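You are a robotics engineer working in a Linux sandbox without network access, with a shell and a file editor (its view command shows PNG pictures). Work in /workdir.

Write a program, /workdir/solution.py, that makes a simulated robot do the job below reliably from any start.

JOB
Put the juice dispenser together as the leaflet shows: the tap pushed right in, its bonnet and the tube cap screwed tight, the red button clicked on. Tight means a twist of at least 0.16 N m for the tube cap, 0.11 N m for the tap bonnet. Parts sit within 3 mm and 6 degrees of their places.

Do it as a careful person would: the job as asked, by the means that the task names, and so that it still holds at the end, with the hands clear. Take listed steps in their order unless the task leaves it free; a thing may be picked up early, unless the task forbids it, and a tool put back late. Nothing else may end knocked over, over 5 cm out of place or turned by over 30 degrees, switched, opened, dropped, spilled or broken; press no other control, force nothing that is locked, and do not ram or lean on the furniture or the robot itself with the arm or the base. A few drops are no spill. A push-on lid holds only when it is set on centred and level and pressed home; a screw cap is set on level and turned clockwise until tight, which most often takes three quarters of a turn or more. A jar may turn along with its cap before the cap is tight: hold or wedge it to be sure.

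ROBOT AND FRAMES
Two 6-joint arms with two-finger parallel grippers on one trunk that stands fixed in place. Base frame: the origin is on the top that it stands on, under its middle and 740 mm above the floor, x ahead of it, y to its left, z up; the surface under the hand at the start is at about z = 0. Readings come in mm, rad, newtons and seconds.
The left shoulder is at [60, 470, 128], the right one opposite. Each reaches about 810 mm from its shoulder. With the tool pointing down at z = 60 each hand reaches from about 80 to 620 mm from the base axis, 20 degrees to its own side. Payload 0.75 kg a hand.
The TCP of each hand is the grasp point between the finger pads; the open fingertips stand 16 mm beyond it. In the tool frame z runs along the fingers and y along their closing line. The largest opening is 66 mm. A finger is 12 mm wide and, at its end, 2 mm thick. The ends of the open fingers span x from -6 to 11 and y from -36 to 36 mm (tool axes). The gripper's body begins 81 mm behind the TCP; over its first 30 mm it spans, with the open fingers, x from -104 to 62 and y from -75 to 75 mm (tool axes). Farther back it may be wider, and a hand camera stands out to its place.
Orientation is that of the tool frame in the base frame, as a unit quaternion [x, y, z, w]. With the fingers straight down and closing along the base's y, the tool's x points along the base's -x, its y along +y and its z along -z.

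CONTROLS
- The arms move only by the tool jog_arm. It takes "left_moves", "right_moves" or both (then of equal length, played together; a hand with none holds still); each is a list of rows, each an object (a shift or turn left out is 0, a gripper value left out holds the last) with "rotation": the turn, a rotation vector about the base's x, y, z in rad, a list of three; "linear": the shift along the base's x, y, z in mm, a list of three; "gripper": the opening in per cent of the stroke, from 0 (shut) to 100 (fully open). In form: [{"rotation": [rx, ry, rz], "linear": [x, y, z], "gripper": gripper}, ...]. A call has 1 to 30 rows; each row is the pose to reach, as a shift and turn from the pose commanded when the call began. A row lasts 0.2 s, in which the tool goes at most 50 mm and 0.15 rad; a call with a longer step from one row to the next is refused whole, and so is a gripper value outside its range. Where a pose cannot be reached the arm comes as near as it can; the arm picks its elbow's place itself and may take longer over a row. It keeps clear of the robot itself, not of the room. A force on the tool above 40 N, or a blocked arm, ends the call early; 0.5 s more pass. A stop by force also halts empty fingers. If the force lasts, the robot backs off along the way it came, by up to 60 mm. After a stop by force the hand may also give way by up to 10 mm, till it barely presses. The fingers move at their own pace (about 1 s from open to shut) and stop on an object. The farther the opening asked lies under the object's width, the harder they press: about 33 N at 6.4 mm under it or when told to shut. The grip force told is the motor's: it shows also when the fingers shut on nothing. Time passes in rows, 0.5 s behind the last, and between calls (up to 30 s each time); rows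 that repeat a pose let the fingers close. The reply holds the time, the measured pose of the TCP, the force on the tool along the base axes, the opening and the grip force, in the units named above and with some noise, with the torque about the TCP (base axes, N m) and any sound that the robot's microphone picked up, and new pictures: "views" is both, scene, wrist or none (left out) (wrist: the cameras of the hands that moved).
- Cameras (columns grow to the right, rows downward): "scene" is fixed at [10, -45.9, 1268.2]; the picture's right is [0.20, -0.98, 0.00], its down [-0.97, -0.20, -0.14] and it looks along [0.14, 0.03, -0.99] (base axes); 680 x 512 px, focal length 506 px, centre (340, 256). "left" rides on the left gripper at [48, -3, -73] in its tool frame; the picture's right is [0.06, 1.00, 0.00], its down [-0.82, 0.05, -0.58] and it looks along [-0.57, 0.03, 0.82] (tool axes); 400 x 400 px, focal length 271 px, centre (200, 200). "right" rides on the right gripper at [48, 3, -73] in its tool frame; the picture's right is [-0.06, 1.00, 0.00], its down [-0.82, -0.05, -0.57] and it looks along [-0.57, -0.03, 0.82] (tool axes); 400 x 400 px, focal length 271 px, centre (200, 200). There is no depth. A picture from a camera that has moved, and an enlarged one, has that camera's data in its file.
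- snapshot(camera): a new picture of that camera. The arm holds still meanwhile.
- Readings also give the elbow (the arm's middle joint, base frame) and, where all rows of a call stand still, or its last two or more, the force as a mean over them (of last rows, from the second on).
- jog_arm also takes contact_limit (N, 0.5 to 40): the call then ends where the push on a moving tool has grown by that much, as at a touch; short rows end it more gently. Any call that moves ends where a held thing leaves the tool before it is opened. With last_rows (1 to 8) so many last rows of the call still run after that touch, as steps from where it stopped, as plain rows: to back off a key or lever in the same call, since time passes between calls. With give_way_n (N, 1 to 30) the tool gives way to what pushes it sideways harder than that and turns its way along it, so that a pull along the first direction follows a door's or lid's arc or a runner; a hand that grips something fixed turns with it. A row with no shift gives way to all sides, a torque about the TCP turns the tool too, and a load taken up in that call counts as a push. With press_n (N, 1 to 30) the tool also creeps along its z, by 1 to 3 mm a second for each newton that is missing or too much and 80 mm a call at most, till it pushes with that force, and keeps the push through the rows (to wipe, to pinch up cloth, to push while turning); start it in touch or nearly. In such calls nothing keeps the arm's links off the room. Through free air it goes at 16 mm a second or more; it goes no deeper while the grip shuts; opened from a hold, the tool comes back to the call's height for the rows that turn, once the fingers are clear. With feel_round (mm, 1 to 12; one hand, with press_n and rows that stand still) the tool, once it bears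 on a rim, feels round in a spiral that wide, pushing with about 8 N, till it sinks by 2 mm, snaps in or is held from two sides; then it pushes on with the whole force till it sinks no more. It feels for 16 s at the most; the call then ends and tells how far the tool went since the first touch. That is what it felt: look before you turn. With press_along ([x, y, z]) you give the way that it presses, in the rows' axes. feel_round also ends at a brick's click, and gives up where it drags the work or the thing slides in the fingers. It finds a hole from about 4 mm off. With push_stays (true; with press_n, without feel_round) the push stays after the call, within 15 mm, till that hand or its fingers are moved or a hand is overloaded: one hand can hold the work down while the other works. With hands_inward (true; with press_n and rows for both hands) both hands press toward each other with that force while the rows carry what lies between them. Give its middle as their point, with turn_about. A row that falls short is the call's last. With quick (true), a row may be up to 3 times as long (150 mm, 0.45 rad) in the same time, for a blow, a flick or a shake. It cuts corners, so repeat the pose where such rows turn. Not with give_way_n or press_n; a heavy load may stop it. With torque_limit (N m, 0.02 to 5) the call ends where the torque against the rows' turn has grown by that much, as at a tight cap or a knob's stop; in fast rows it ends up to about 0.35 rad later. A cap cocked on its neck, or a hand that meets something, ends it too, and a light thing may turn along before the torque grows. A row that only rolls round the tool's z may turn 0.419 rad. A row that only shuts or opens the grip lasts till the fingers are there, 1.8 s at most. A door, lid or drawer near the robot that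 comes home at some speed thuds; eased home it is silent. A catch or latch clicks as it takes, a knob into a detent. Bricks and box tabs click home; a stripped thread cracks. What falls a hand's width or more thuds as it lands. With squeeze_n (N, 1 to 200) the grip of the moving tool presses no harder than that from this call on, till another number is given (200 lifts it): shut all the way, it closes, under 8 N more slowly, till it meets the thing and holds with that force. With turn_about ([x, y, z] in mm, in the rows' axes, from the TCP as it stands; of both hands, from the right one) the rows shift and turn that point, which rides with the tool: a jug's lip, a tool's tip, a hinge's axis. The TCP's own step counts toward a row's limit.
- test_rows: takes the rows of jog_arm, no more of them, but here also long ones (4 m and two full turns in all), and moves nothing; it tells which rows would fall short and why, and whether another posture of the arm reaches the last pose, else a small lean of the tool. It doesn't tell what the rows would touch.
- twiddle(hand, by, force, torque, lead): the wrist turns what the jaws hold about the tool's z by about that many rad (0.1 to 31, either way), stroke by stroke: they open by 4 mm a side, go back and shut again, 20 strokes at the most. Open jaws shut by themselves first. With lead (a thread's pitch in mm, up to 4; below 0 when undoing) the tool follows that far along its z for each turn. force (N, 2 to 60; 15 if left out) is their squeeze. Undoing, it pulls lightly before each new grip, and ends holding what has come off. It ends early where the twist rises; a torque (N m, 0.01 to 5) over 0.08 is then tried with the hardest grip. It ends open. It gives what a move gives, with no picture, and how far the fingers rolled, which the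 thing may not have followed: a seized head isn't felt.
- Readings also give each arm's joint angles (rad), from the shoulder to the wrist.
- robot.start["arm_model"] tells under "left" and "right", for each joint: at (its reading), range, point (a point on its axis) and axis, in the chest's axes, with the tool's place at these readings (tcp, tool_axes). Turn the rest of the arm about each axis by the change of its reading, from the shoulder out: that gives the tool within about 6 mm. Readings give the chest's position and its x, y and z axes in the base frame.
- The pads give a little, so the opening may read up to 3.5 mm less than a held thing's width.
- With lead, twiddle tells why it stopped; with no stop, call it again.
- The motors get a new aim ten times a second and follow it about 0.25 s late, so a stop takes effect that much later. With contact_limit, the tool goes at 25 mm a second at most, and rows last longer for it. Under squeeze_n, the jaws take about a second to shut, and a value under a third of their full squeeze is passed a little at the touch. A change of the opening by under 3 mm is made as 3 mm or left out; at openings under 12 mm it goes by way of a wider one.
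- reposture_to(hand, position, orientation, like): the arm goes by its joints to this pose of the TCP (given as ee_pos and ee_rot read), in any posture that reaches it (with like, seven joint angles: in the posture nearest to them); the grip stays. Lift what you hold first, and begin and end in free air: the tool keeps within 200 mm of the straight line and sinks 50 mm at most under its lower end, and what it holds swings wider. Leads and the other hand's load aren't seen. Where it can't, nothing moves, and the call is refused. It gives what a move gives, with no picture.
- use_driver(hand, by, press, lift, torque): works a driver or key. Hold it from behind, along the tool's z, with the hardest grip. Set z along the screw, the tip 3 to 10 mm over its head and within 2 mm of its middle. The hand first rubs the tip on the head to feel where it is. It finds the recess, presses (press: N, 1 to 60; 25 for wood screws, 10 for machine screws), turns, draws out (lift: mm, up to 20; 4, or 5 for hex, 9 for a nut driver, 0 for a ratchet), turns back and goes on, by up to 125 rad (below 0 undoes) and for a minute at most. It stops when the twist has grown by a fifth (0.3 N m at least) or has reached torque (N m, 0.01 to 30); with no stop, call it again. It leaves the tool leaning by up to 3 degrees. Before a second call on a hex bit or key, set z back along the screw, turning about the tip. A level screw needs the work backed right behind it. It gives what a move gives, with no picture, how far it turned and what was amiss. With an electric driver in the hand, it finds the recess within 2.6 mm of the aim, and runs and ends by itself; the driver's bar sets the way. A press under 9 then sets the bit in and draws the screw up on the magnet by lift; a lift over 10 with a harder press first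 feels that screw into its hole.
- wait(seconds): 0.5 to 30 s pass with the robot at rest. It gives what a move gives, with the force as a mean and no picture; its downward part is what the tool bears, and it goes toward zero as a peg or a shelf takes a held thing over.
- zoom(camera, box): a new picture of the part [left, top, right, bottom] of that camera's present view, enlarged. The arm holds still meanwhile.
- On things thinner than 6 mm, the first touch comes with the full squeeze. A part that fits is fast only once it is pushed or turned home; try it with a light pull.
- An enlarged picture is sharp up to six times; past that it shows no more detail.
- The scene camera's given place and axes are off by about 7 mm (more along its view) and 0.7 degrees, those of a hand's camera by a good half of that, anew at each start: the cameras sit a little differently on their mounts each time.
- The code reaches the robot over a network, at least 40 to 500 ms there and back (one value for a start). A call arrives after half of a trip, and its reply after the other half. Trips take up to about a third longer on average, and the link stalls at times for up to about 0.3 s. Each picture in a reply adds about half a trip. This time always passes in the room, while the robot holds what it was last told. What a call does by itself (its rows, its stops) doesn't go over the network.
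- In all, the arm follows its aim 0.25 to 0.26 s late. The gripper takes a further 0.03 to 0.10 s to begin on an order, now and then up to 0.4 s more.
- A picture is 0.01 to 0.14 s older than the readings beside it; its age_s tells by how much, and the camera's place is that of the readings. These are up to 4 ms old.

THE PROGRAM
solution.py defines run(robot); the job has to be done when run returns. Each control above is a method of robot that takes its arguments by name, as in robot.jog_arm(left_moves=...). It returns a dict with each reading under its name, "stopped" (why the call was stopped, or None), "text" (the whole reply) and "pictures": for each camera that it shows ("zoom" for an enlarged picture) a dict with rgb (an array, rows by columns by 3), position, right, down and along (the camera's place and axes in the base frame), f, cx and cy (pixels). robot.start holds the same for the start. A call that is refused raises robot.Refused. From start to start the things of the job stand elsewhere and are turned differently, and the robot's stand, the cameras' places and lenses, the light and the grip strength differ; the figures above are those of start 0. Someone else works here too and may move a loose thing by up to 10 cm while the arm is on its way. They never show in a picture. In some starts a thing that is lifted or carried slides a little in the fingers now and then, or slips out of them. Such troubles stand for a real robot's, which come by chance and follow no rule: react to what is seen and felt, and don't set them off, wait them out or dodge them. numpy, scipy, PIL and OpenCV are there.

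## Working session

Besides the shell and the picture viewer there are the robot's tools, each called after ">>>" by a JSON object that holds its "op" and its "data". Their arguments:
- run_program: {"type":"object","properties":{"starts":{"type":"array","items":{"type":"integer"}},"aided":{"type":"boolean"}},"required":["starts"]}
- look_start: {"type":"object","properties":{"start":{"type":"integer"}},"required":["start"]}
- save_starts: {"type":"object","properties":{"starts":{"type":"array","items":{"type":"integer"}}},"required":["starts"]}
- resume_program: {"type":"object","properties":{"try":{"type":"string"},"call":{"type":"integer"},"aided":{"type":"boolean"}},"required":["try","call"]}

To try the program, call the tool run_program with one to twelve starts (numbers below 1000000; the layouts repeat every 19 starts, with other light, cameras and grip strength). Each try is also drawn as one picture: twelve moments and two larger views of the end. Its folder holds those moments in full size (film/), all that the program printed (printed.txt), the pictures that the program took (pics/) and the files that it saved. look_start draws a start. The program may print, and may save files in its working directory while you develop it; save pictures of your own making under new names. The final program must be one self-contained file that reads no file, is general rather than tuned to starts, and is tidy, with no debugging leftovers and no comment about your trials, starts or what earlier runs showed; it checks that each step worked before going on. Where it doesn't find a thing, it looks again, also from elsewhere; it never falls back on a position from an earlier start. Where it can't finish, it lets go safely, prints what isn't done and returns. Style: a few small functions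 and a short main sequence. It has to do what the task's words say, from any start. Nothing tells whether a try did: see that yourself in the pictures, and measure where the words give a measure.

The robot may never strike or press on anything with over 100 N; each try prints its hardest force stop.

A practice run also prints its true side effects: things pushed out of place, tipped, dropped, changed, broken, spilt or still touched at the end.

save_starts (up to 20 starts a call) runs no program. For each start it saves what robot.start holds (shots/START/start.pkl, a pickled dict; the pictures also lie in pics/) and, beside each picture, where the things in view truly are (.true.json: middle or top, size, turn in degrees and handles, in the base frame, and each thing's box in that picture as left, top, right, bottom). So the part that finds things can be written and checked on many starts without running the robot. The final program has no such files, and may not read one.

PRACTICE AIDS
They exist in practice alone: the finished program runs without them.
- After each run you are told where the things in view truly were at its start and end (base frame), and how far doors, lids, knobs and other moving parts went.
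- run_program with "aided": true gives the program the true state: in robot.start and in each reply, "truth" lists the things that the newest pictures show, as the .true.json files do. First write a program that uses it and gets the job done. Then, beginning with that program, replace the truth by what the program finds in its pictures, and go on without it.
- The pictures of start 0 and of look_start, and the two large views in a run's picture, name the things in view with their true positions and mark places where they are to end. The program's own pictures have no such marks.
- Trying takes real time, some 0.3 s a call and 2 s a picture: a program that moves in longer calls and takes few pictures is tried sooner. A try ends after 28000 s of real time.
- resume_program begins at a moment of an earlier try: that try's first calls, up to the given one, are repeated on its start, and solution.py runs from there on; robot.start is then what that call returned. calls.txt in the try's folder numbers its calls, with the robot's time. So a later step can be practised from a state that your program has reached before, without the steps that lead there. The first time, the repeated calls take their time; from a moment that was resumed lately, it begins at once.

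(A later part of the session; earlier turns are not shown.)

```bash
cd /workdir; cat src/g_steps.py
```

```text
# ---------------------------------------------------------------- fitting the parts

# Where a part ends in its parent, and how much it can shift there. The heights are counted from that place along the
# way out: where the hand looks, where the part meets the opening, how far it is slid in freely, and where it is left.
# Then the push that takes it there (with none, it drops the last bit), and the things that guide it.
Seat = namedtuple('Seat', 'parent place play looks mouth free rest force marks')
TANK_PLAY = adjoint(shift(y=TAP_OUT)) @ spread(1.5, 0.5, 0.003, 0.05) @ adjoint(shift(y=TAP_OUT)).T
SNUG = spread(1, 1, 0.015, 0.01)
SEATS = {
    'pan': Seat('stand', shift(0, -122.1, 6), SNUG, (36, 18), 6, 1, 0, 0, ['stand']),
    'grid': Seat('pan', shift(z=4), SNUG, (43, 25), 13, 5, 0, 0, ['stand']),
    'block': Seat('stand', shift(z=112), SNUG, (53, 35), 23, 0, 0, 3, ['stand']),
    'tank': Seat('stand', shift(z=135), spread(1.2, 0.3, 0.002, 0.04), (36,), 12, 0, 0, 3, ['stand']),
    'tap': Seat('tank', shift(0, -TAP_OUT, SPIGOT_HEIGHT), TANK_PLAY + SNUG, (50, 33), 21, 10, 0, 4, ['stand', 'tank']),
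    'plunger': Seat('tap', shift(z=-6.3), spread(1, 0.7, 0.04, 0.01), (55, 42), 29.3, 0, 0, 2, ['tap']),
    'bonnet': Seat('tap', shift(z=11), SNUG, (58, 42), 20, 12.4, 6, 5, ['tap', 'plunger']),
    'button': Seat('tap', shift(z=32), SNUG, (37, 21), 12, 4, 0, 32, ['tap', 'plunger']),
    'tube': Seat('tank', shift(z=4), spread(1, 1.5, 0.02, 0.01), (132, 60, 28), 17, 0, 0, 3, ['stand', 'tank']),
    'cap': Seat('tube', shift(z=108), SNUG, (40, 24), 12, 6, 6, 4, ['tube']),
    'lid': Seat('tank', shift(z=112), SNUG, (45, 25), 8, 0, 0, 8, ['stand', 'tank']),
}
LEVEL = {'tank': 0.03, 'pan': 0.06, 'lid': 0.04}
ON_TAP = ('plunger', 'bonnet', 'button')
DITHER = [0.9 * np.sqrt(k) * np.array([np.cos(2.4 * k), np.sin(2.4 * k)]) for k in range(9)]


def seat_of(cell, thing):
    """The pose in which the part belongs, and the way out of it."""
    seat = SEATS[thing.name]
    pose = cell.things[seat.parent].pose
    if thing.name != 'tap':
        return pose @ seat.place, pose[:3, Z]
    if thing.base:
        # A fitted tap shows better than the clear tank how that is turned.
        x, y, _ = apply(inv(pose), thing.pose[:3, 3])
        pose = pose @ turn(Z, np.arctan2(x, -y))
    return pose @ seat.place, -pose[:3, Y]


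def nearest_turn(thing, pose):
    return min(pose @ thing.handle.turns, key=lambda turned: apart(turned, thing.pose)[1])


def expect_seated(cell, thing, doubt=0):
    pose = nearest_turn(thing, seat_of(cell, thing)[0])
    if thing.name == 'tank':
        pose = pose @ turn(Z, heading(inv(pose) @ thing.pose) / 2)
    cell.expect(thing, pose, SEATS[thing.name].play + spread(doubt, doubt, 0, 0))


def misfit(cell, thing, height):
    """How far a part is beside its seat and above the given height, and by what angles it is tilted and askew."""
    pose, out = seat_of(cell, thing)
    offset, tilt = thing.pose[:3, 3] - pose[:3, 3], np.arccos(min(thing.pose[:3, Z] @ pose[:3, Z], 1))
    askew = tilt if thing.round else apart(thing.pose, nearest_turn(thing, pose))[1]
    return norm(np.cross(offset, out)), offset @ out - height, tilt, askew


def look_at_seat(cell, arm, thing, afresh):
    """Measures the things that guide a part, which may have shifted, and the part if it is held."""
    seat = SEATS[thing.name]
    view = cell.hand_view(arm, seat_of(cell, thing)[0][:3, 3] + 25 * UP, 2 if thing.name in ON_TAP else 1)
    if arm.held:
        check_hold(cell, view, arm)
    seen = []
    for mark in (cell.things[name] for name in seat.marks):
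        if afresh and mark.name in SEATS:
            expect_seated(cell, mark, 1)
        seen.append(cell.sight(view, mark))
    return view if seen[0] or seen[-1] else None


def clear_look(cell, arm, tool):
    """The tool pose beside the given one from which the camera sees most of what is around the held part's seat."""
    (seat, out), target, lens = seat_of(cell, arm.held), cell.things[SEATS[arm.held.name].parent], arm.lens
    ways = np.outer(np.cos(circle(8)), seat[:3, X]) + np.outer(np.sin(circle(8)), np.cross(out, seat[:3, X]))
    steps = np.concatenate([0 * ways[:1]] + [r * ways for r in (12, 24, 36, 52)])
    poses = np.array([shift(*step) @ tool for step in steps])
    cost, shown = effort(cell, arm, poses, [], arm.gap, load=arm.load), []
    for pose in poses:
        into = inv(pose @ cell.survey.mount(lens.stance))
        lens.blockers = [(other.model, into @ (pose @ arm.grip if other is arm.held else other.pose))
                         for other in cell.known(but=[target]) if other is arm.held or other.base]
        points = apply(target.pose, lens.project(target.model, into @ target.pose)[0])
        shown.append(np.sum(1 / (1 + (norm(points - seat[:3, 3], axis=1) / 50) ** 4)))
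    return poses[np.argmin(0.2 * cost + norm(steps, axis=1) / 150 - np.array(shown) / max(*shown, 1))]


def tool_over(cell, arm, spin, height, aside=(0, 0)):
    """The tool pose that holds the part at this height over its seat; a part for the stem is kept in line with it."""
    thing = arm.held
    pose, out = seat_of(cell, thing)
    if 'plunger' in SEATS[thing.name].marks:
        stem = apply(inv(pose) @ cell.things['plunger'].pose, 50 * UP)
        pose = pose @ shift(*stem[:2] * np.clip((height - 8) / 6, thing.name == 'button', 1))
    tool = shift(*height * out) @ pose @ spin @ inv(arm.grip)
    across = tool[:3, Y] - out * (tool[:3, Y] @ out)
    return shift(*aside[0] * np.cross(across, out) + aside[1] * across) @ tool


def enter(cell, arm, spin, aside):
    """Feels the held part into its opening, and pushes it home or centres it there; tells whether it went."""
    seat = SEATS[arm.held.name]
    out = seat_of(cell, arm.held)[1]
    arm.glide(tool_over(cell, arm, spin, seat.looks[-1]))
    arm.glide(tool_over(cell, arm, spin, seat.mouth + 8, aside), 5)
    arm.settle(tool_over(cell, arm, spin, seat.mouth + 3, aside), 0.45 + np.abs(out))
    drag = max(arm.force @ out, 2)
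    for height in max(seat.mouth - 7.5, seat.free), seat.free:
        goal = tool_over(cell, arm, spin, height, aside)
        arm.slide(goal, -out)
        arm.push(goal, -out, drag + 4, -2.5, PLAY)
        if -arm.error(goal)[:3] @ out > 3.5:
            return False
    if not seat.force:
        arm.settle(tool_over(cell, arm, spin, seat.free), (0.7, 0.7, 1))
        return True
    goal = tool_over(cell, arm, spin, seat.rest, aside)
    arm.push(goal, -out, min(seat.force + max(arm.force @ out, 0), 35), 6)
    return -arm.error(goal)[:3] @ out < 3 and (cell.snapped or arm.held.name != 'button')


def measure(cell, arm, thing, covariance, doubt=0):
    """Measures a part and the things that guide it from several sides; tells whether it showed."""
    marks, pose = [cell.things[name] for name in SEATS[thing.name].marks if name != 'plunger'], thing.pose
    for mark in marks:
        if mark.name in SEATS:
            expect_seated(cell, mark, doubt)
        elif thing.name == 'tap':
            cell.expect(mark, mark.pose, on_table(mark.pose, 4, 0.03))
    cell.expect(thing, pose, covariance)
    return inspect(cell, arm, marks + [thing])


def line_up(cell, arm, spin, heights):
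    """Measures how the held part stands to its seat from these heights; tells whether both showed."""
    thing, seen = arm.held, False
    if thing.name in WATCHED:
        arm.glide(tool_over(cell, arm, spin, heights[-1]), 8)
        seen = measure(cell, arm.other, thing, spread(4, 4, 0.03, 0.04), 3)
        if seen:
            arm.grip = inv(arm.pose) @ thing.pose
        return seen
    for k, height in enumerate(heights):
        if height < SEATS[thing.name].looks[0]:
            arm.glide(tool_over(cell, arm, spin, height), 8)
            arm.glide(clear_look(cell, arm, tool_over(cell, arm, spin, height)))
        seen |= bool(look_at_seat(cell, arm, thing, k == 0))
    return seen


def check_swing(cell, arm, grasp, spin):
    """Makes sure that a part which has swung in the fingers can still be brought to its seat."""
    thing = arm.held
    goal, offsets = approach(cell, thing)
    if apart(inv(grasp), arm.grip)[1] > 0.2:
        if np.isinf(effort(cell, arm, goal[None] @ spin @ inv(arm.grip), offsets[:1], opening(thing, 4), [thing])[0]):
            raise Trouble(f'the {thing.name} has swung too far in the fingers')


def insert(cell, arm, grasp, spin):
    """Brings the held part to its seat by sight, trying a little to each side if it does not go in."""
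    thing = arm.held
    seat = SEATS[thing.name]
    check_swing(cell, arm, grasp, spin)
    above = tool_over(cell, arm, spin, seat.looks[0])
    cell.travel(arm, above if thing.name in WATCHED else clear_look(cell, arm, above))
    arm.way_out = seat_of(cell, thing)[1]
    if thing.name == 'tap':
        check_hold(cell, cell.hand_view(arm), arm)
    for attempt, aside in enumerate(DITHER):
        if not line_up(cell, arm, spin, seat.looks[-1:] if attempt else seat.looks):
            raise Trouble(f'the {thing.name} does not show at its place')
        check_swing(cell, arm, grasp, spin)
        if enter(cell, arm, spin, aside):
            return
        arm.relax()
    arm.glide(tool_over(cell, arm, spin, seat.looks[0]), 8)
    raise Trouble(f'the {thing.name} does not go in')


def is_seated(cell, arm, thing, height):
    """Looks whether the part sits at this height over its seat."""
    seat = SEATS[thing.name]
    seen, thing.base = measure(cell, arm, thing, seat.play + spread(1.5, 1.7, 0.025, 0.02)), cell.things[seat.parent]
    seated = seen and (np.abs(misfit(cell, thing, height - 1.5)) < (7, 4, LEVEL.get(thing.name, 0.1), 0.1)).all()
    if not (seen if thing.name == 'tap' else seated):
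        thing.base = None
    return seated


def brace(cell, arm, busy):
    """Holds the tank down at the back of its rim, with shut fingers, clear of the other arm's postures."""
    slants = np.radians(np.arange(-50, 51, 10))
    poses = cell.things['tank'].pose @ np.array(
        [turn(Z, side) @ shift(0, 63.5, 120) @ turn(Z, slant) @ turn(X, PI / 2 + 0.36) @ turn(Z, roll) @ shift(x, 0, 8)
         for side in np.radians([45, -45, 55, -55]) for roll, x in ((PI / 2, 11.3), (-PI / 2, -15.7)) for slant in slants])
    cost = effort(cell, arm, shift(z=14) @ poses, [25 * UP], 0) + 0.5 * np.tile(np.abs(slants), 8)
    ok = np.isfinite(cost)
    room = np.min([arm.room_beside(joints_for(arm.side, poses[ok]), q) for q in busy], axis=0, initial=np.inf)
    cost[ok] += np.where(room > 0, 0.05 * np.maximum(40 - room, 0), np.inf)
    if np.isinf(cost.min()):
        raise Trouble(f'the {arm.name} arm cannot hold the tank down')
    pose = poses[cost.argmin()]
    cell.travel(arm, shift(z=35) @ pose, 0)
    arm.glide(shift(z=14) @ pose)
    arm.settle(shift(z=12) @ pose, (2, 2, 2))
    arm.glide(shift(z=6) @ pose, 3)
    arm.push(pose, -UP, max(arm.force[Z], 0) + 18, 12)


def withdraw(cell, arm):
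    """Lifts the hand off whatever it touches and parks the arm."""
    if np.abs(arm.joints - REST).max() > 0.1:
        arm.relax()
        clear = shift(*30 * arm.way_out) @ arm.pose
        if cell.clearance(arm, arm.joints, load=arm.load) < 8 and slack(joints_for(arm.side, clear)) > -0.1:
            arm.glide(clear)
        cell.travel(arm, REST)


def approach(cell, thing):
    """The pose that the hand takes a part to, and the offsets from it that it comes by."""
    (goal, out), seat = seat_of(cell, thing), SEATS[thing.name]
    return shift(*out * (0 if seat.force else seat.free - 1)) @ goal, np.outer([seat.looks[-1], seat.looks[0]], out)


def fit(cell, thing):
    """Fetches a part, sets it in its place and checks it."""
    seat = SEATS[thing.name]
    if misfit(cell, thing, 0)[0] < 12 and is_seated(cell, nearest_arm(cell, thing), thing, seat.rest):
        return
    _, arm, grasp, spin = fetch(cell, thing, *approach(cell, thing), [cell.right] if thing.name in ON_TAP else cell.arms)
    if thing.name in ON_TAP:
        tools = [tool_over(cell, arm, spin, height) for height in (0, *seat.looks)]
        brace(cell, arm.other, joints_for(arm.side, np.array(tools)))
    insert(cell, arm, grasp, spin)
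    if thing.name == 'tap':
        arm.way_out = -arm.pose[:3, Z]
    release(cell, arm, 31, tool_over(cell, arm, spin, 0) if thing.name == 'tap' else None)
    withdraw(cell, arm.other)
    if not seat.force:
        cell.put(thing, shift(z=-seat.free) @ thing.pose)
    if not is_seated(cell, arm, thing, seat.rest):
        raise Trouble(f'the {thing.name} does not sit in its place')


# ---------------------------------------------------------------- bringing the stand within reach

# Where the left hand reaches tap and tube from straight above, with the stand's front toward the robot or away from it.
WORKPLACES = shift(252, 61) @ turn(Z, -PI / 2), shift(195, 60) @ turn(Z, PI / 2)
RING_PINCHES = np.concatenate([turn(Z, side) @ shift(y=69) @ half @ from_above(143, TILTS[:7])
                               for side in np.radians(np.arange(-150, 151, 15)) for half in turns(2)])
# The point of the stand about which its friction on the table acts, and how far that friction is spread.
FOOT_CENTRE, FOOT_RADIUS = np.array([0, -30, 0]), 90


def workplace(cell):
    return min(WORKPLACES, key=lambda pose: apart(pose, cell.things['stand'].pose)[1])


def clear_the_way(cell, stand):
    """Moves loose parts out of the path along which the stand is to be drawn."""
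    path = [(stand.model[:1], pose) for pose in between(stand.pose, workplace(cell), 30, 0.1)]
    for thing in cell.known():
        if thing.handle and not thing.base:
            points = apply(thing.pose, SURFACE[thing.name]) * (1, 1, 0)
            if min(distance(model, pose, points).min() for model, pose in path) < 25:
                move_aside(cell, thing, path)


def drag(cell, arm, stand, goal):
    """Draws the stand by its ring toward the goal, pinching where it will turn as it should."""
    pinches = stand.pose @ RING_PINCHES
    moves = (goal @ RING_PINCHES - pinches)[:, :3, 3] * (1, 1, 0)
    levers = (pinches[:, :3, 3] - apply(stand.pose, FOOT_CENTRE)) * (1, 1, 0)
    yaws = np.cross(levers, moves)[:, Z] / (FOOT_RADIUS ** 2 + (levers ** 2).sum(1))
    cost = 10 * np.abs(yaws - to_vector(goal @ inv(stand.pose))[5]) + np.arccos(-pinches[:, Z, Z].clip(-1, 1))
    cost += effort(cell, arm, pinches, [40 * UP], 26, [stand])
    cost += effort(cell, arm, goal @ RING_PINCHES, [40 * UP], 26, [stand])
    if np.isinf(cost.min()):
        raise Trouble('the stand is out of reach')
    pinch, move, yaw = RING_PINCHES[cost.argmin()], moves[cost.argmin()], yaws[cost.argmin()]
    cell.travel(arm, shift(z=40) @ stand.pose @ pinch, 26)
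    spot(cell, arm, stand)
    arm.glide(shift(z=5) @ stand.pose @ pinch)
    arm.settle(stand.pose @ pinch, (1.5, 1.5, 1))
    start = arm.pose
    arm.set_gap(0)
    for share in np.linspace(0, 1, int(norm(move) / 20) + 2)[1:]:
        arm.push(nudged(start, share * np.r_[move, 0, 0, yaw]), move / norm(move), 33, 0)
    arm.relax()
    drawn = arm.pose @ inv(start) @ stand.pose
    cell.put(stand, shift(*drawn[:2, 3], stand.pose[Z, 3]) @ turn(Z, heading(drawn)))
    arm.set_gap(26)
    arm.glide(shift(z=45) @ arm.pose)
    next(views_of(cell, arm, apply(stand.pose, np.array([0, -30, 80])), (260, 340), 1), None)
    spot(cell, arm, stand, 0.2)


def bring_near(cell, stand):
    """Draws the stand, a short way at a time, to where the screw caps can be turned."""
    clear_the_way(cell, stand)
    for _ in range(25):
        goal = workplace(cell)
        length, angle = apart(stand.pose, goal)
        if length < 10 and angle < 0.15:
            return withdraw(cell, cell.left)
        drag(cell, cell.left, stand, between(stand.pose, goal, 80, 0.4)[0])
    raise Trouble('the stand does not come within reach')


def fit_in_stand(cell, thing):
    """Fits a part where the stand is, if an arm can; else draws the stand near and takes the tank out of the way."""
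    stand, tank = cell.things['stand'], cell.things['tank']
    if misfit(cell, thing, 0)[0] > 30 and best_carry(cell, thing, thing.pose, *approach(cell, thing)).cost > 5:
        bring_near(cell, stand)
        goal, offsets = approach(cell, thing)
        if apart(tank.pose, goal)[0] < 230 and np.isinf(best_carry(cell, thing, thing.pose, goal, offsets).cost):
            move_aside(cell, tank, [([Tube(130, 0, 10)], goal)])
    fit(cell, thing)


# ---------------------------------------------------------------- screwing

def free_rolls(cell, arm, foot, gap):
    """The longest run of postures, in clockwise order, in which the upright hand can be around a cap with its foot there."""
    tank = cell.things['tank']
    out = (foot - tank.pose[:3, 3]) * (1, 1, 0)
    # The tank has play in the stand, so its rim may be nearer to the tap than it was seen.
    nearer = foot - out * (1 - TAP_OUT / max(norm(out), TAP_OUT))
    q = np.tile([joints_for(arm.side, shift(*place) @ from_above(9, [0], 0)[0]) for place in (foot, nearer)], (113, 1, 1))
    q[..., 5] = -arm.side * np.linspace(-2.8, 2.8, len(q))[:, None]
    near = [other for other in cell.known() if norm(other.pose[:2, 3] - foot[:2]) < 10 and other is not tank]
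    free = (slack(q[:, 0]) > -0.1) & (cell.clearance(arm, q, gap, near).min(1) > 3.5)
    runs = np.split(np.arange(len(q)), np.flatnonzero(np.diff(free)) + 1)
    run = max(runs, key=lambda run: free[run].sum() - 0.02 * abs(run.mean() - len(q) / 2))
    if free[run].sum() < 8:
        raise Trouble('there is no room to turn the hand')
    return q[run, 0]


def straddle(cell, arm, thing):
    """Brings the open, upright fingers around a fitted part; returns the postures through which they can turn it."""
    rolls = free_rolls(cell, arm, thing.pose[:3, 3], opening(thing, 9))
    for offset in (0, 18 * arm.side, 36), (0, 0, 22):
        cell.travel(arm, shift(*offset) @ chain(arm.side, rolls[len(rolls) // 2])[-1], opening(thing, 12))
        view = look_at_seat(cell, arm, thing, True) or cell.hand_view(arm)
        cell.expect(thing, thing.pose, spread(2, 2, 0.02, 0.01))
        if not cell.sight(view, thing):
            raise Trouble(f'the {thing.name} does not show')
        rolls = free_rolls(cell, arm, thing.pose[:3, 3], opening(thing, 9))
    tool = chain(arm.side, rolls[len(rolls) // 2])[-1]
    arm.settle(shift(z=20) @ tool, (1, 1, 3))
    arm.glide(shift(z=3) @ tool, 5)
    return rolls


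def regrip(cell, arm, thing, tool):
    """Opens the fingers around the thing, takes them to the tool pose and shuts them."""
    arm.relax()
    arm.set_gap(opening(thing, 9))
    arm.follow([joints_for(arm.side, tool)])
    arm.settle(tool, (0.8, 0.8, 1))
    arm.set_gap(0)
    if abs(arm.gap + 1.5 - thing.handle.width) > 4:
        raise Trouble(f'the fingers miss the {thing.name}')


def leave(cell, arm, thing, dip):
    """Lets go of a screwed part, with a dip that frees a finger caught in its flutes, and checks that it is right down."""
    tool = arm.pose
    arm.relax()
    arm.set_gap(opening(thing, 12))
    arm.glide(shift(z=-dip) @ tool, 6)
    arm.glide(shift(z=25) @ tool, 8)
    expect_seated(cell, thing)
    if not is_seated(cell, arm, thing, 0):
        raise Trouble(f'the {thing.name} is not right down')


def tighten(arm, tool, span, torque, force=None):
    """Turns the gripped part clockwise from the tool pose by up to the span; tells whether it took the torque."""
    turned, twists = 0.0, [0, 0]
    while turned < span - 0.02:
        step = min(0.07 if twists[-1] > 0.08 or force else 0.22, span - turned)
        arm.bear(tool @ turn(Z, turned), tool @ turn(Z, turned + step), force)
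        turned += step
        twists.append(arm.twist())
        if np.mean(twists[-3:]) > torque or twists[-1] > torque + 0.08:
            return True
    return False


def screw_bonnet(cell, bonnet):
    arm = cell.left
    rolls = straddle(cell, arm, bonnet)
    tool, span = chain(arm.side, rolls[0])[-1], abs(rolls[-1, 5] - rolls[0, 5])
    left = max(misfit(cell, bonnet, 0)[1], 0)
    for turned in np.arange(0, 10 * PI, span):
        regrip(cell, arm, bonnet, shift(z=-min(turned / PI, left)) @ tool)
        if tighten(arm, shift(z=-min(turned / PI, left)) @ tool, span, 0.175):
            return leave(cell, arm, bonnet, 2)
    raise Trouble('the bonnet does not come tight')


def wedge(cell, arm, cap, tool):
    """Leans the tube till its foot jams in the socket and turns the cap on; tells whether it came tight."""
    foot = cell.things['tube'].pose[:3, 3]
    inward = SHOULDER[arm.side] - foot
    pivot = shift(*foot) @ turn(Z, np.arctan2(inward[Y], inward[X])) @ shift(x=20)
    leans = pivot @ turn(Y, np.radians([0, 0, 0, 0, 3, 6, 8, 10, 11, 12, 13])) @ inv(pivot) @ tool
    regrip(cell, arm, cap, tool)
    for last, pose in zip(leans, leans[1:]):
        arm.bear(last, pose, 12)
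    tight = tighten(arm, leans[-1], 1.1, 0.235, 12)
    arm.relax()
    leans = leans[:2:-1] @ turn(Z, to_vector(inv(leans[-1]) @ arm.pose)[5])
    for last, pose in zip(leans, leans[1:]):
        arm.bear(last, pose, 8)
    return tight


def right_tube(cell, tube):
    """Looks whether the fitted tube has tipped against the tank's rim, and stands it up again if so."""
    arm, cap, foot = cell.left, cell.things['cap'], seat_of(cell, tube)[0]
    top = cap if norm(cap.pose[:2, 3] - foot[:2, 3]) < 50 else tube
    uprights = foot @ turns(24) @ (SEATS['cap'].place if top is cap else np.eye(4))
    leans = foot @ turns(24) @ shift(x=17) @ turn(Y, 0.35 if top is cap else 0.39) @ shift(x=-20) @ inv(foot) @ uprights[0]
    for view in views_of(cell, arm, apply(foot, 120 * UP), (190, 230), 1):
        guesses = [cell.survey.preview(view.stance, pose) for pose in (*leans, uprights[0])]
        k = np.argmax([cell.match(view, top, guess, doubt + spread(3, 2, 0.03, 0.01)).score for guess, doubt in guesses])
        if k < len(leans):
            tube.pose, top.pose, top.handle = leans[k] @ inv(uprights[0]) @ foot, leans[k], HANDLES[top.name]
            grasps = np.concatenate([half @ top.handle.grasps for half in turns(2)])
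            cost = sum(effort(cell, arm, pose @ grasps, LIFT, opening(top, 10), [tube, top]) + (pose @ grasps)[:, Z, Z]
                       for pose in (leans[k], uprights[k]))
            seize(cell, arm, top, grasps[cost.argmin()])
            arm.glide(shift(z=2) @ uprights[k] @ inv(arm.grip), 5)
            arm.push(uprights[k] @ inv(arm.grip), -UP, 8, 6)
            release(cell, arm, 31)
            tube.pose, top.pose, tube.base = foot, uprights[0], cell.things['tank']


def screw_cap(cell, cap):
    """Runs the cap down while pressing the tube against its socket, and then tightens it with the tube wedged."""
    arm = cell.left
    rolls = straddle(cell, arm, cap)
    left, span = max(misfit(cell, cap, 0)[1], 0), abs(rolls[-1, 5] - rolls[0, 5])
    for turned in np.arange(0, 4.6 * PI, span):
        tool = shift(z=-min(1.5 * turned / PI, left)) @ chain(arm.side, rolls[0])[-1]
        regrip(cell, arm, cap, tool)
        poses = tool @ turn(Z, np.r_[0, 0, np.arange(0, span, 0.4)])
        for last, pose in zip(poses, poses[1:]):
            arm.bear(last, pose, 13)
            if arm.twist() > 0.2:
                break
    tool = shift(z=-left) @ chain(arm.side, rolls[np.abs(rolls[:, 5] - 0.4 * arm.side).argmin()])[-1]
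    if not any(wedge(cell, arm, cap, tool) for _ in range(10)):
        raise Trouble('the cap does not come tight')
    leave(cell, arm, cap, 10)


# ---------------------------------------------------------------- the tap

def push_home(cell, tap):
    """Takes the fitted tap from above, pushes it right in and swings the tank to the middle of its notch."""
    arm, stand = cell.left, cell.things['stand']

    def tool():
        rolls = free_rolls(cell, arm, apply(tap.pose, 11 * UP), 46)
        return chain(arm.side, rolls[len(rolls) // 2])[-1]

    cell.travel(arm, shift(z=50) @ tool(), 46)
    cell.sight(cell.hand_view(arm, tap.pose[:3, 3], 2), tap)
    arm.settle(shift(z=40) @ tool(), (1.5, 1.5, 6))
    arm.glide(shift(z=4) @ tool(), 6)
    arm.settle(tool(), (1, 1, 1.5))
    arm.set_gap(0)
    out, aside = seat_of(cell, tap)[1], apply(inv(stand.pose), tap.pose[:3, 3])[X]
    middle = shift(*-aside * stand.pose[:3, X]) @ tool() @ turn(Z, aside / TAP_OUT)
    arm.push(middle, -out, max(arm.force @ out, 3) + 8, 20)
    arm.relax()
    # The tap comes out easily, so the hand must not move outward any more.
    arm.settle(shift(*-(arm.error(middle)[:3] @ out + 0.5) * out) @ middle, (1, 1, 3))
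    arm.relax()
    arm.set_gap(46)
    arm.glide(shift(z=45) @ arm.pose)
    cell.put(tap.base, stand.pose @ SEATS['tank'].place)
    cell.put(tap, tap.base.pose @ SEATS['tap'].place)


def fit_tap(cell, tap):
    """Fits the tap; one that already sticks in its spigot only needs pushing home."""
    if not tap.base:
        return fit(cell, tap)
    square_up(cell, tap)


def square_up(cell, tap):
    """Works the tap till it is seen to be right in and in the middle of the stand's front."""
    for _ in range(5):
        seated = is_seated(cell, cell.left, tap, 0)
        if not tap.base:
            raise Trouble('the tap does not show in its spigot')
        aside = apply(inv(cell.things['stand'].pose), tap.pose[:3, 3])[X]
        if seated and abs(aside) < 2.2 and misfit(cell, tap, 0)[1] < 1.8:
            return
        push_home(cell, tap)
    raise Trouble('the tap does not stay right in and straight')


def check_tap(cell, tap):
    """Squares up the finished tap, which the screwing may have drawn out or swung aside."""
    tap.model = WHOLE_TAP
    for name in ON_TAP:
        cell.things[name].pose = cell.things[name].base = None
    cell.put(tap, cell.things['stand'].pose @ SEATS['tank'].place @ SEATS['tap'].place)
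    square_up(cell, tap)
```

```bash
cd /workdir/dev; cat dbg.py; cat sm lg; cat rv.py; cat ed.py
```

```text
import sys,pickle,time,os,traceback; sys.path.insert(0,'/workdir/dev')
import numpy as np, cv2, sol
from sol import *
np.set_printoptions(precision=1,suppress=True,linewidth=220)
NAMES={'dispenser stand':'stand','drip pan':'pan','drip grid':'grid','cooling block':'block','juice tank':'tank','tap body':'tap','valve plunger':'plunger','ice tube':'tube','tank lid':'lid','tap bonnet':'bonnet','tap button':'button','tube cap':'cap','tap holder':'holder','leaflet':'leaflet'}
class S: keep=False; calls=0; n=0; truth={}; log=None; t0=time.time(); cell=None; quiet=0; depth=0; t=0; step=0; last=''
def log(*a):
    if S.log is None: S.log=open('log.txt','a')
    print(*a,file=S.log,flush=True)
def tpose(t):
    n=NAMES[t['name']]; M=shift(*t['centre'])@turn(Z,np.radians(t['yaw']))
    if n=='tap': return M@(turn(Z,-PI/2)@turn(Y,PI/2) if t['tilt']>45 else np.eye(4))@shift(0,-22,4.3)
    M[2,3]=t['foot_top_z'][0] if t['tilt']<1 else t['centre'][2]-t['size'][2]/2
    return M@shift(y={'stand':44.3,'tank':11.3}.get(n,0))
def note(reply):
    for t in reply.get('truth') or []:
        if t['name'] in NAMES: S.truth[NAMES[t['name']]]=t
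def vec(M):
    v=to_vector(M); return np.r_[v[:3],np.degrees(v[3:])]
def overlay(view,model,pose,text='',scale=1.5):
    im=cv2.resize(((view.rgb/255.)**.7*255).astype(np.uint8),None,fx=scale,fy=scale,interpolation=cv2.INTER_CUBIC)
    own,pts,uv,n,_=view.project(model,pose,5)
    for u,v in (uv+.5)*scale-.5: cv2.circle(im,(int(round(u*8)),int(round(v*8))),7,(0,255,0),-1,cv2.LINE_AA,3)
    cv2.putText(im,text,(3,16),0,.55,(255,0,255),1,cv2.LINE_AA); return im
def dump(im,name=''):
    os.makedirs('fit',exist_ok=True); cv2.imwrite('fit/%03d_%s.jpg'%(S.n,name),im[...,::-1],[1,85]); S.n+=1
def wrap(cls,name,after):
    f=getattr(cls,name)
    def g(*a,**k):
        r=f(*a,**k)
        try: after(r,*a,**k)
        except Exception: log('HookError',traceback.format_exc()[-300:])
        return r
    setattr(cls,name,g)
def on_call(r,cell,control,**k):
    S.calls+=1; note(r); S.cell=cell; S.t=r.get('time_s',S.t)
    extra=' / '.join(l for l in r['text'].split('\n') if l.strip() and not l.startswith(('left_','right_','chest','time_s','truth','pictures')) and 'joints allow a turn' not in l and not l.startswith('stops so far'))
    if control in('snapshot','zoom'): log('   . #%d'%S.calls,control,k['camera']); return
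    arms=[a for a in cell.arms if a.name+'_moves' in k or k.get('hand')==a.name] or cell.arms
    for a in arms:
        rows=k.get(a.name+'_moves',[])
        log('   . #%d t%.0f'%(S.calls,S.t),control[:4],a.name[0],len(rows),'g%.0f'%(rows[0]['gripper']*.66) if rows and 'gripper' in rows[0] else '',a.pose[:3,3],'F',a.force.round(),'M',a.moment.tolist(),'gap',a.gap,'lead %.0f'%apart(a.command,a.reading)[0],{x:y for x,y in k.items() if 'moves' not in x} or '')
    if r.get('stopped') or extra: log('  !! #%d'%S.calls,'STOP:',r.get('stopped'),'|',extra[:400])
def report(kind,ok,cell,view,thing,fit,guess):
    W=cell.survey.camera(view.stance)[0]@fit.pose; e=''
    if thing.name in S.truth:
        Tp=tpose(S.truth[thing.name]); e='vs truth %s'%(vec(inv(Tp)@W) if not thing.round else np.r_[W[:3,3]-Tp[:3,3],np.degrees(W[:2,2]),S.truth[thing.name]['tilt']])
    log('  fit %d %s %s %s %s score %.2f n %d sur %.1f moved'%(S.n,kind,'ok' if ok else 'FAIL','lr'[view.stance.side<0],thing.name,fit.score,fit.count,getattr(fit,'surprise',-1)),vec(inv(guess)@fit.pose),e)
    if S.keep:
        os.makedirs('fit',exist_ok=True); pickle.dump(dict(name=thing.name,rgb=view.rgb,f=view.f,centre=view.centre,mask=view.mask.astype(bool),blockers=[(next((n for n in MODELS if MODELS[n] is m),'tap'),p) for m,p in view.blockers],guess=guess,cov=S.fits[0][2],pose=fit.pose,camera=cell.survey.camera(view.stance)[0],truth=S.truth.get(thing.name),held=kind=='held'),open('fit/p%03d_%s.pkl'%(S.n,thing.name),'wb'))
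    dump(overlay(view,thing.model,fit.pose,'%d %s %s %.2f'%(S.n,kind,thing.name,fit.score),1.5),thing.name)
def trace(mod,name):
    f=getattr(mod,name)
    def g(*a,**k):
        log('%s> %s'%('-'*S.depth,name),*[x.name for x in a if hasattr(x,'name')],'#%d t%.0f real %.0f'%(S.calls,S.t,time.time()-S.t0)); S.depth+=1
        try: r=f(*a,**k)
        except Trouble as e:
            if S.last is not e: log('XXXX',name,'raised:',e,[fr.name for fr in traceback.extract_tb(e.__traceback__) if fr.name!='g'][:8]); S.last=e
            raise
        finally: S.depth-=1
        if isinstance(r,(bool,np.bool_)): log('%s< %s'%('-'*S.depth,name),r)
        return r
    setattr(mod,name,g)
def truth(cell,*names):
    for n in names:
        if n in S.truth:
            t=S.truth[n]; par=SEATS[n].parent if n in SEATS else None
            log('  TRUTH',n,t['centre'],'yaw',t['yaw'],'tilt',t['tilt'],t['foot_top_z'],'in seat',vec(inv(tpose(S.truth[par])@SEATS[n].place)@tpose(t)) if par in S.truth else '')
def checkpoint(cell,name):
    robot,cell.robot=cell.robot,None
    for a in cell.arms: a.lens.maps=None; a.lens.blockers=[]
    pickle.dump((cell,S.calls,S.truth),open(name+'.pkl','wb')); cell.robot=robot
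    log('CHECKPOINT',name,'call',S.calls)
def restore(robot,path):
    cell,S.calls,S.truth=pickle.load(open('/workdir/runs/'+path+'.pkl','rb')); cell.robot=robot; S.cell=cell
    for t in cell.things.values():
        new=Thing(t.name); new.__dict__.update({k:v for k,v in t.__dict__.items() if k not in('model','handle')}); t.__dict__.update(new.__dict__)
    return cell
def install():
    wrap(Cell,'call',on_call); S.fits=[]
    wrap(Cell,'match',lambda fit,cell,view,thing,guess,cov: S.fits.append((fit,guess,cov)))
    sight,held=Cell.sight,Cell.sight_held
    wrap(Arm,'follow',lambda r,a,path,*x,**k: log('   . follow err',(chain(a.side,np.array(path[-1]))[-1]-a.pose)[:3,3],'bias',a.bias))
    st=Arm.settle
    def settle(a,goal,*x):
        n=S.calls; st(a,goal,*x); log('   . settle',S.calls-n,a.error(goal)*(1,1,1,57.3,57.3,57.3))
    Arm.settle=settle
    def s1(cell,view,thing,*a,**k):
        S.fits=[]; ok=sight(cell,view,thing,*a,**k)
        if S.fits: report('rest',ok,cell,view,thing,*S.fits[-1][:2])
        return ok
    def s2(cell,view,arm,*a,**k):
        S.fits=[]; ok=held(cell,view,arm,*a,**k)
        if S.fits: report('held',ok,cell,view,arm.held,min(S.fits,key=lambda f:np.abs(cell.survey.mount(view.stance)@f[0].pose-arm.grip).max() if ok else -f[0].merit())[0],S.fits[0][1]); log('        ',[round(float(f[0].merit()),2) for f in S.fits])
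        return ok
    Cell.sight,Cell.sight_held=s1,s2
    def on_line(r,cell,arm,*a):
        t=arm.held; par=SEATS[t.name].parent
        if t.name in WATCHED and t.name in S.truth:
            tip=shift(y=55*(t.name=='tap')); log('  line_up',t.name,vec(inv(cell.things[par].pose@SEATS[t.name].place@tip)@t.pose@tip),'true',vec(inv(tpose(S.truth[par])@SEATS[t.name].place@tip)@tpose(S.truth[t.name])@tip))
    wrap(sol,'line_up',on_line)
    def on_search(r,cell,views,things,*a):
        for t in things:
            if t.pose is None: log('  search',t.name,'MISSING'); continue
            e=t.pose[:3,3]-tpose(S.truth[t.name])[:3,3] if t.name in S.truth else ''
            log('  search',t.name,t.pose[:3,3],'yaw %.0f'%np.degrees(heading(t.pose)),'err',e)
    wrap(sol,'search',on_search)
    wrap(sol,'is_seated',lambda r,cell,arm,thing,h: (log('  misfit',np.array(sol.misfit(cell,thing,h))*(1,1,57.3,57.3)),truth(cell,thing.name)))
    for n in S.TRACE.split():
        if hasattr(sol,n): trace(sol,n)
S.TRACE='look_around station_views search find calibrate pick release put_down move move_aside fetch enter insert is_seated lay_by brace withdraw drag straddle regrip leave tighten wedge recover fit push_home let_go right_tube'
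def drive(robot,resume=None,stop=99,patience=2):
    rec=sol.recover; S.troubles=0
    def recover(cell):
        S.troubles+=1
        if S.troubles>patience: raise Trouble('x')
        rec(cell)
    sol.recover=recover
    install(); note(robot.start); first=getattr(S,"first",0)
    if resume:
        cell=restore(robot,resume); first=int(resume.split('ck')[-1]); sol.Cell=lambda r: setattr(sol,'Cell',Cell) or cell
        if first>=0: sol.look_around=lambda c: None
    def stepper(k,text,action):
        def act(cell,thing):
            if S.step<=k and S.depth==0: checkpoint(cell,'ck%d'%k); S.step=k+1
            log('=== STEP',k,text,'#%d t%.0f real %.0f'%(S.calls,S.t,time.time()-S.t0))
            return action(cell,thing)
        return act
    sol.STEPS=[(t,stepper(k,t,a),n) for k,(t,a,n) in enumerate(sol.STEPS)][first:stop]
    try: sol.run(robot)
    except Exception: log(traceback.format_exc()); print('CRASH',traceback.format_exc()[-300:]); return
    if S.cell: checkpoint(S.cell,'ck%d'%min(stop,first+len(sol.STEPS)))
    log('END #%d t%.0f real %.0f'%(S.calls,S.t,time.time()-S.t0))
def peek(cell,tag,*names):
    note(cell.robot.snapshot(camera='scene')); S.calls+=1; log('  PEEK',tag); truth(cell,*names)
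def drop_once(name,aside=(3,4)):
    ch=sol.check_hold; done=[]
    def check_hold(cell,view,arm):
        if arm.held.name==name and not done:
            done.append(1); h=arm.held; arm.glide(shift(*aside,-10)@arm.pose); arm.set_gap(arm.gap+10); arm.glide(shift(z=20)@arm.pose); arm.set_gap(0); view=cell.hand_view(arm); log('DROPPED'); truth(cell,name)
        return ch(cell,view,arm)
    sol.check_hold=check_hold
def more_wedges(n):
    w=sol.wedge
    def wedge(cell,arm,cap,tool):
        for k in range(n):
            r=w(cell,arm,cap,tool); cell.hand_view(arm); log('WEDGE',r,arm.pose[:3,3]); truth(cell,'tube','cap')
            if not r: break
        return r
    sol.wedge=wedge
def topple_once(name):
    ch=sol.check_hold; done=[]
    def check_hold(cell,view,arm):
        if arm.held.name==name and not done:
            done.append(1)
            for a in .45,-.45:
                g=arm.pose@turn(Y,a)
                if slack(joints_for(arm.side,g))>0 and cell.clearance(arm,joints_for(arm.side,g),load=arm.load)>5: arm.glide(g); break
            arm.set_gap(arm.gap+20); arm.glide(shift(z=20)@arm.pose); arm.set_gap(0); view=cell.hand_view(arm); log('DROPPED'); peek(cell,'',name)
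        return ch(cell,view,arm)
    sol.check_hold=check_hold
def fresh(robot):
    st=dict(robot.start); st['pictures']={n:robot.snapshot(camera=n)['pictures'][n] for n in('left','right')}
    w=robot.wait(seconds=0.5); st.update({k:v for k,v in w.items() if k.startswith(('left_','right_'))})
    robot.start.update(st); return Cell(robot)
def take_over(robot,first,done,lifted,stop=99,patience=6):
    fresh(robot); la=sol.look_around
    def look_around(c):
        looks=dict(sol.LOOKS)
        for n in done+list(lifted): del sol.LOOKS[n]
        la(c); sol.LOOKS.clear(); sol.LOOKS.update(looks)
        for n in done:
            t=c.things[n]; t.pose=seat_of(c,t)[0]; expect_seated(c,t); t.base=c.things[SEATS[n].parent]
        for n,at in lifted.items():
            t=c.things[n]; t.disturbed=True; t.pose=shift(*at); checkpoint(c,'lost_ck%d'%first); sol.find(c,t)
    sol.look_around=look_around; S.first=first
    drive(robot,stop=stop,patience=patience)
def induce(plan):
    """plan: {part: 'seat' or fraction of the travel}"""
    plan=dict(plan); ins,jog,las=sol.insert,Arm.jog,sol.look_at_seat; S.armed=None; S.looks=0
    def drop(arm):
        name=arm.held.name; del plan[name]; S.armed=None; log('DROPPING',name,'at',arm.held.pose[:3,3],'tilt %.0f'%np.degrees(np.arccos(min(arm.held.pose[2,2],1))))
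        h=arm.held; jog(arm,[arm.command],arm.gap+(28 if name=='tank' else 10)); pose=h.pose
        try: jog(arm,[shift(z=12)@arm.command]); jog(arm,[arm.command],0)
        except Trouble: pass
        arm.grip=inv(arm.pose)@pose; peek(arm.cell,'DROPPED',name); raise Trouble('induced drop of the '+name)
    def insert(cell,arm,*a):
        S.armed=plan.get(arm.held.name); S.looks=0
        try: return ins(cell,arm,*a)
        finally: S.armed=None
    def j(arm,poses,gap=None):
        if isinstance(S.armed,float) and arm.held and len(poses)>6:
            jog(arm,poses[:int(len(poses)*S.armed)+1],gap); drop(arm)
        return jog(arm,poses,gap)
    ent=sol.enter
    def enter(cell,arm,*a):
        if S.armed=='seat': drop(arm)
        return ent(cell,arm,*a)
    sol.insert,Arm.jog,sol.enter=insert,j,enter
def ticket(name):
    for k in range(99):
        try: os.mkdir('/workdir/dev/tickets/%s_%d'%(name,k)); return k
        except FileExistsError: pass
#!/bin/bash
# sm RUNPREFIX : one-screen summary
for d in /workdir/runs/$1*; do echo "## $(basename $d) $(grep ^END $d/log.txt)"
awk '/=== STEP/{s=$3} /XXXX/{sub(/\[.*/,"");print "  s" s, $0} /< enter False/{print "  s" s " enter False"} /STOP: [^N]/{print "  s" s, substr($0,1,110)} /Error/{print} /heard/&&!/snap/{sub(/.*heard/,"");print "  s" s " heard" substr($0,1,40)}' $d/log.txt | uniq -c | cut -c6-150 | head -${2:-12}; done
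#!/bin/bash
# lg RUN from to [all]
f=$(ls -d /workdir/runs/*$1* | tail -1)/log.txt
awk -v a="$2" -v b="$3" '$0~a{p=1} p&&$0~b&&n>0{exit} p{n++;print}' $f | { if [ -n "$4" ]; then cat; else grep -v "^   \. " | grep -v "withdraw"; fi; } | sed 's/  */ /g; s/\[ /[/g; s/ real [0-9]*//' | cut -c1-200
import json,glob,types
from dbg import *
def views_from(run,cell,lo,hi):
    out=[]
    for f in sorted(glob.glob('/workdir/runs/%s/pics/*.json'%run)):
        n,side=f.split('/')[-1][:-5].split('_')[:2]
        if not lo<=int(n)<=hi or side not in('left','right'): continue
        arm=getattr(cell,side); p=json.load(open(f)); p['rgb']=cv2.imread(f[:-4]+'png')[...,::-1]
        u,_,v=np.linalg.svd(np.c_[p['right'],p['down'],p['along']]); cam=shift(*p['position']); cam[:3,:3]=u@v
        a=types.SimpleNamespace(side=arm.side,reading=cam@inv(arm.lens.stance.mount)); a.q=joints_for(arm.side,a.reading)
        view=View(p,a); mount=cell.survey.mount(view.stance); view.jaws=between_fingers(66),inv(mount)
        for s in -1,1:
            c=apply(inv(mount),finger_corners(66,s,1.2))
            for x,y in zip(c[:8],c[1:]): view.cover(np.r_[x,y])
        out.append(view)
    return out
if __name__=='__main__':
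    for d in sorted(glob.glob('/workdir/runs/%s*/ck0.pkl'%sys.argv[1])):
        run=d.split('/')[-2]; cell=restore(None,run+'/ck0'); views=views_from(run,cell,1,200)[:12]; t=cell.things[sys.argv[2]]; old=t.pose; t0=time.time()
        res=[]; sp=sol.support
        def sup(c,v,th,pose):
            r=sp(c,v,th,pose); res.append('%.2f%s'%(r[0],'U' if pose[2,2]>.5 else 'D' if pose[2,2]<-.5 else 'L')); return r
        sol.support=sup; search(cell,views,[t]); sol.support=sp
        print(run,t.pose is not None and (t.pose-old)[:3,3],*res,'%.0fs'%(time.time()-t0),flush=True)
import os; os.chdir('/workdir/src')
def edit(p,*pairs):
    s=open(p).read()
    for a,b in zip(pairs[::2],pairs[1::2]):
        assert s.count(a)==1,(p,a,s.count(a)); s=s.replace(a,b)
    open(p,'w').write(s)
def swap(p,start,end,new):
    s=open(p).read(); a=s.index(start); b=s.index(end,a+1) if end else len(s); open(p,'w').write(s[:a]+new+s[b:])
```

```bash
cd /workdir; grep -n "#50[5-9] \|#51[0-9] " runs/106_start315/log.txt | cut -c1-520 | head -30; grep -c "meet the robot" runs/*/log.txt | grep -v ":0" | tail -20
```

```text
984:   . #505 zoom left
986:-> find tap #505 t1272 real 1367
987:   . #506 t1275 jog_ l 6 g66 [-37.3 134.4 168.3] F [-4. -5.  0.] M [0.03, -0.15, 0.11] gap 65.5 lead 64 
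989:   . #507 snapshot left
990:   . #508 t1278 jog_ l 6 g66 [-91.  85. 241.] F [ 4.  5. -2.] M [-0.12, 0.03, -0.1] gap 65.5 lead 98 
992:   . #509 snapshot left
993:   . #510 t1282 jog_ l 14 g66 [-85.1  28.7 160.9] F [ 6.  9. -0.] M [-0.04, 0.16, -0.13] gap 65.5 lead 106 
995:   . #511 snapshot left
996:   . #512 t1285 jog_ l 30 g66 [-83.4  35.2 168.8] F [ -8. -10.   1.] M [0.07, -0.12, 0.11] gap 65.5 lead 7 
997:  !! #512 STOP: None | left hand out of reach, approached as far as the arm can: row 10 (row 10: the arm would meet the robot's body; short by 2.0 mm and 0.105 rad)
999:   . #513 snapshot left
1000:   . #514 t1288 jog_ l 30  [-83.4  35.1 168.8] F [ -8. -10.   1.] M [0.05, -0.14, 0.13] gap 65.5 lead 13 
1001:  !! #514 STOP: None | left hand out of reach, approached as far as the arm can: row 1 (row 1: the arm would meet the robot's body; short by 39.0 mm and 0.07 rad)
1003:--> search #514 t1288 real 1377
1005:--> station_views #514 t1288 real 1381
1006:   . #515 t1292 jog_ l 30 g66 [-83.4  35.1 168.8] F [ -7. -10.   0.] M [0.07, -0.12, 0.09] gap 65.5 lead 13 
1007:  !! #515 STOP: None | left hand out of reach, approached as far as the arm can: row 1 (row 1: the arm would meet the robot's body; short by 36.0 mm and 0.052 rad)
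1009:   . #516 snapshot left
1010:   . #517 t1294 jog_ l 29 g66 [-83.4  35.1 168.8] F [ -7. -11.   2.] M [0.09, -0.14, 0.1] gap 65.5 lead 13 
1011:  !! #517 STOP: None | left hand out of reach, approached as far as the arm can: row 1 (row 1: the arm would meet the robot's body; short by 31.0 mm and 0.0 rad)
1013:   . #518 snapshot left
1014:   . #519 t1296 jog_ l 22 g66 [-83.4  35.1 168.8] F [ -7. -10.   0.] M [0.05, -0.14, 0.1] gap 65.5 lead 13 
1015:  !! #519 STOP: None | left hand out of reach, approached as far as the arm can: row 1 (row 1: the arm would meet the robot's body; short by 38.0 mm and 0.052 rad)
runs/018_start16/log.txt:13
runs/019_start16/log.txt:113
runs/034_start16/log.txt:1
runs/067_start16/log.txt:1
runs/068_start16/log.txt:5
runs/068_start3/log.txt:11
runs/070_start73/log.txt:12
runs/100_start227/log.txt:1
runs/106_start312/log.txt:1
runs/106_start313/log.txt:1
runs/106_start315/log.txt:33
runs/106_start319/log.txt:2
```

```bash
cd /workdir; grep -n "meet the robot" runs/106_start315/log.txt | cut -c1-40 | tr '\n' ' ' | cut -c1-1500; echo; tail -5 runs/106_start319/log.txt | cut -c1-300; cat runs/106_start319/printed.txt | tail; tail -3 runs/106_start319/calls.txt | cut -c1-300
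```

```text
997:  !! #512 STOP: None | left hand out 1001:  !! #514 STOP: None | left hand ou 1007:  !! #515 STOP: None | left hand ou 1011:  !! #517 STOP: None | left hand ou 1015:  !! #519 STOP: None | left hand ou 1019:  !! #521 STOP: None | left hand ou 1023:  !! #523 STOP: None | left hand ou 1027:  !! #525 STOP: None | left hand ou 1031:  !! #527 STOP: None | left hand ou 1058:  !! #542 STOP: None | left hand ou 1078:  !! #552 STOP: None | left hand ou 1096:  !! #558 STOP: None | left hand ou 1102:  !! #561 STOP: None | left hand ou 1107:  !! #563 STOP: None | left hand ou 1114:  !! #566 STOP: None | left hand ou 1133:  !! #575 STOP: None | left hand ou 1156:  !! #587 STOP: None | left hand ou 1168:  !! #591 STOP: None | left hand ou 1179:  !! #596 STOP: None | left hand ou 1185:  !! #599 STOP: None | left hand ou 1190:  !! #601 STOP: None | left hand ou 1197:  !! #604 STOP: None | left hand ou 1216:  !! #613 STOP: None | left hand ou 1240:  !! #626 STOP: None | left hand ou 1259:  !! #633 STOP: None | left hand ou 1265:  !! #636 STOP: None | left hand ou 1270:  !! #638 STOP: None | left hand ou 1277:  !! #641 STOP: None | left hand ou 1296:  !! #650 STOP: None | left hand ou 1319:  !! #662 STOP: None | left hand ou 1332:  !! #666 STOP: None | left hand ou 1343:  !! #671 STOP: None | left hand ou 1349:  !! #674 STOP: None | left hand ou 

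   . #928 t2117 jog_ l 1  [ -0.2 111.3 282.9] F [-2. -2. -2.] M [0.04, -0.07, 0.1] gap 65.7 lead 9 
   . #929 t2124 jog_ l 30  [332.4 276.2 399.3] F [ 1.  1. -4.] M [-0.04, -0.15, -0.05] gap 65.7 lead 404 
   . #930 t2128 jog_ l 19  [352.4 470.9 494.3] F [-1.  0. -6.] M [0.0, -0.17, 0.04] gap 65.7 lead 212 
   . follow err [ 2.6 -0.9 -2.1] bias [2.  1.8 2.4]
-> withdraw right #930 t2128 real 1954
PLAN {'pan': 'seat', 'bonnet': 0.4, 'lid': 0.3}
pan: the stand is not where it was
pan: induced drop of the pan
bonnet: induced drop of the bonnet
bonnet: the bonnet is not where it was
bonnet: the bonnet is not where it was
bonnet: the bonnet is not where it was
928 2117.0 s jog_arm
929 2123.6 s jog_arm
930 2128.0 s jog_arm
```

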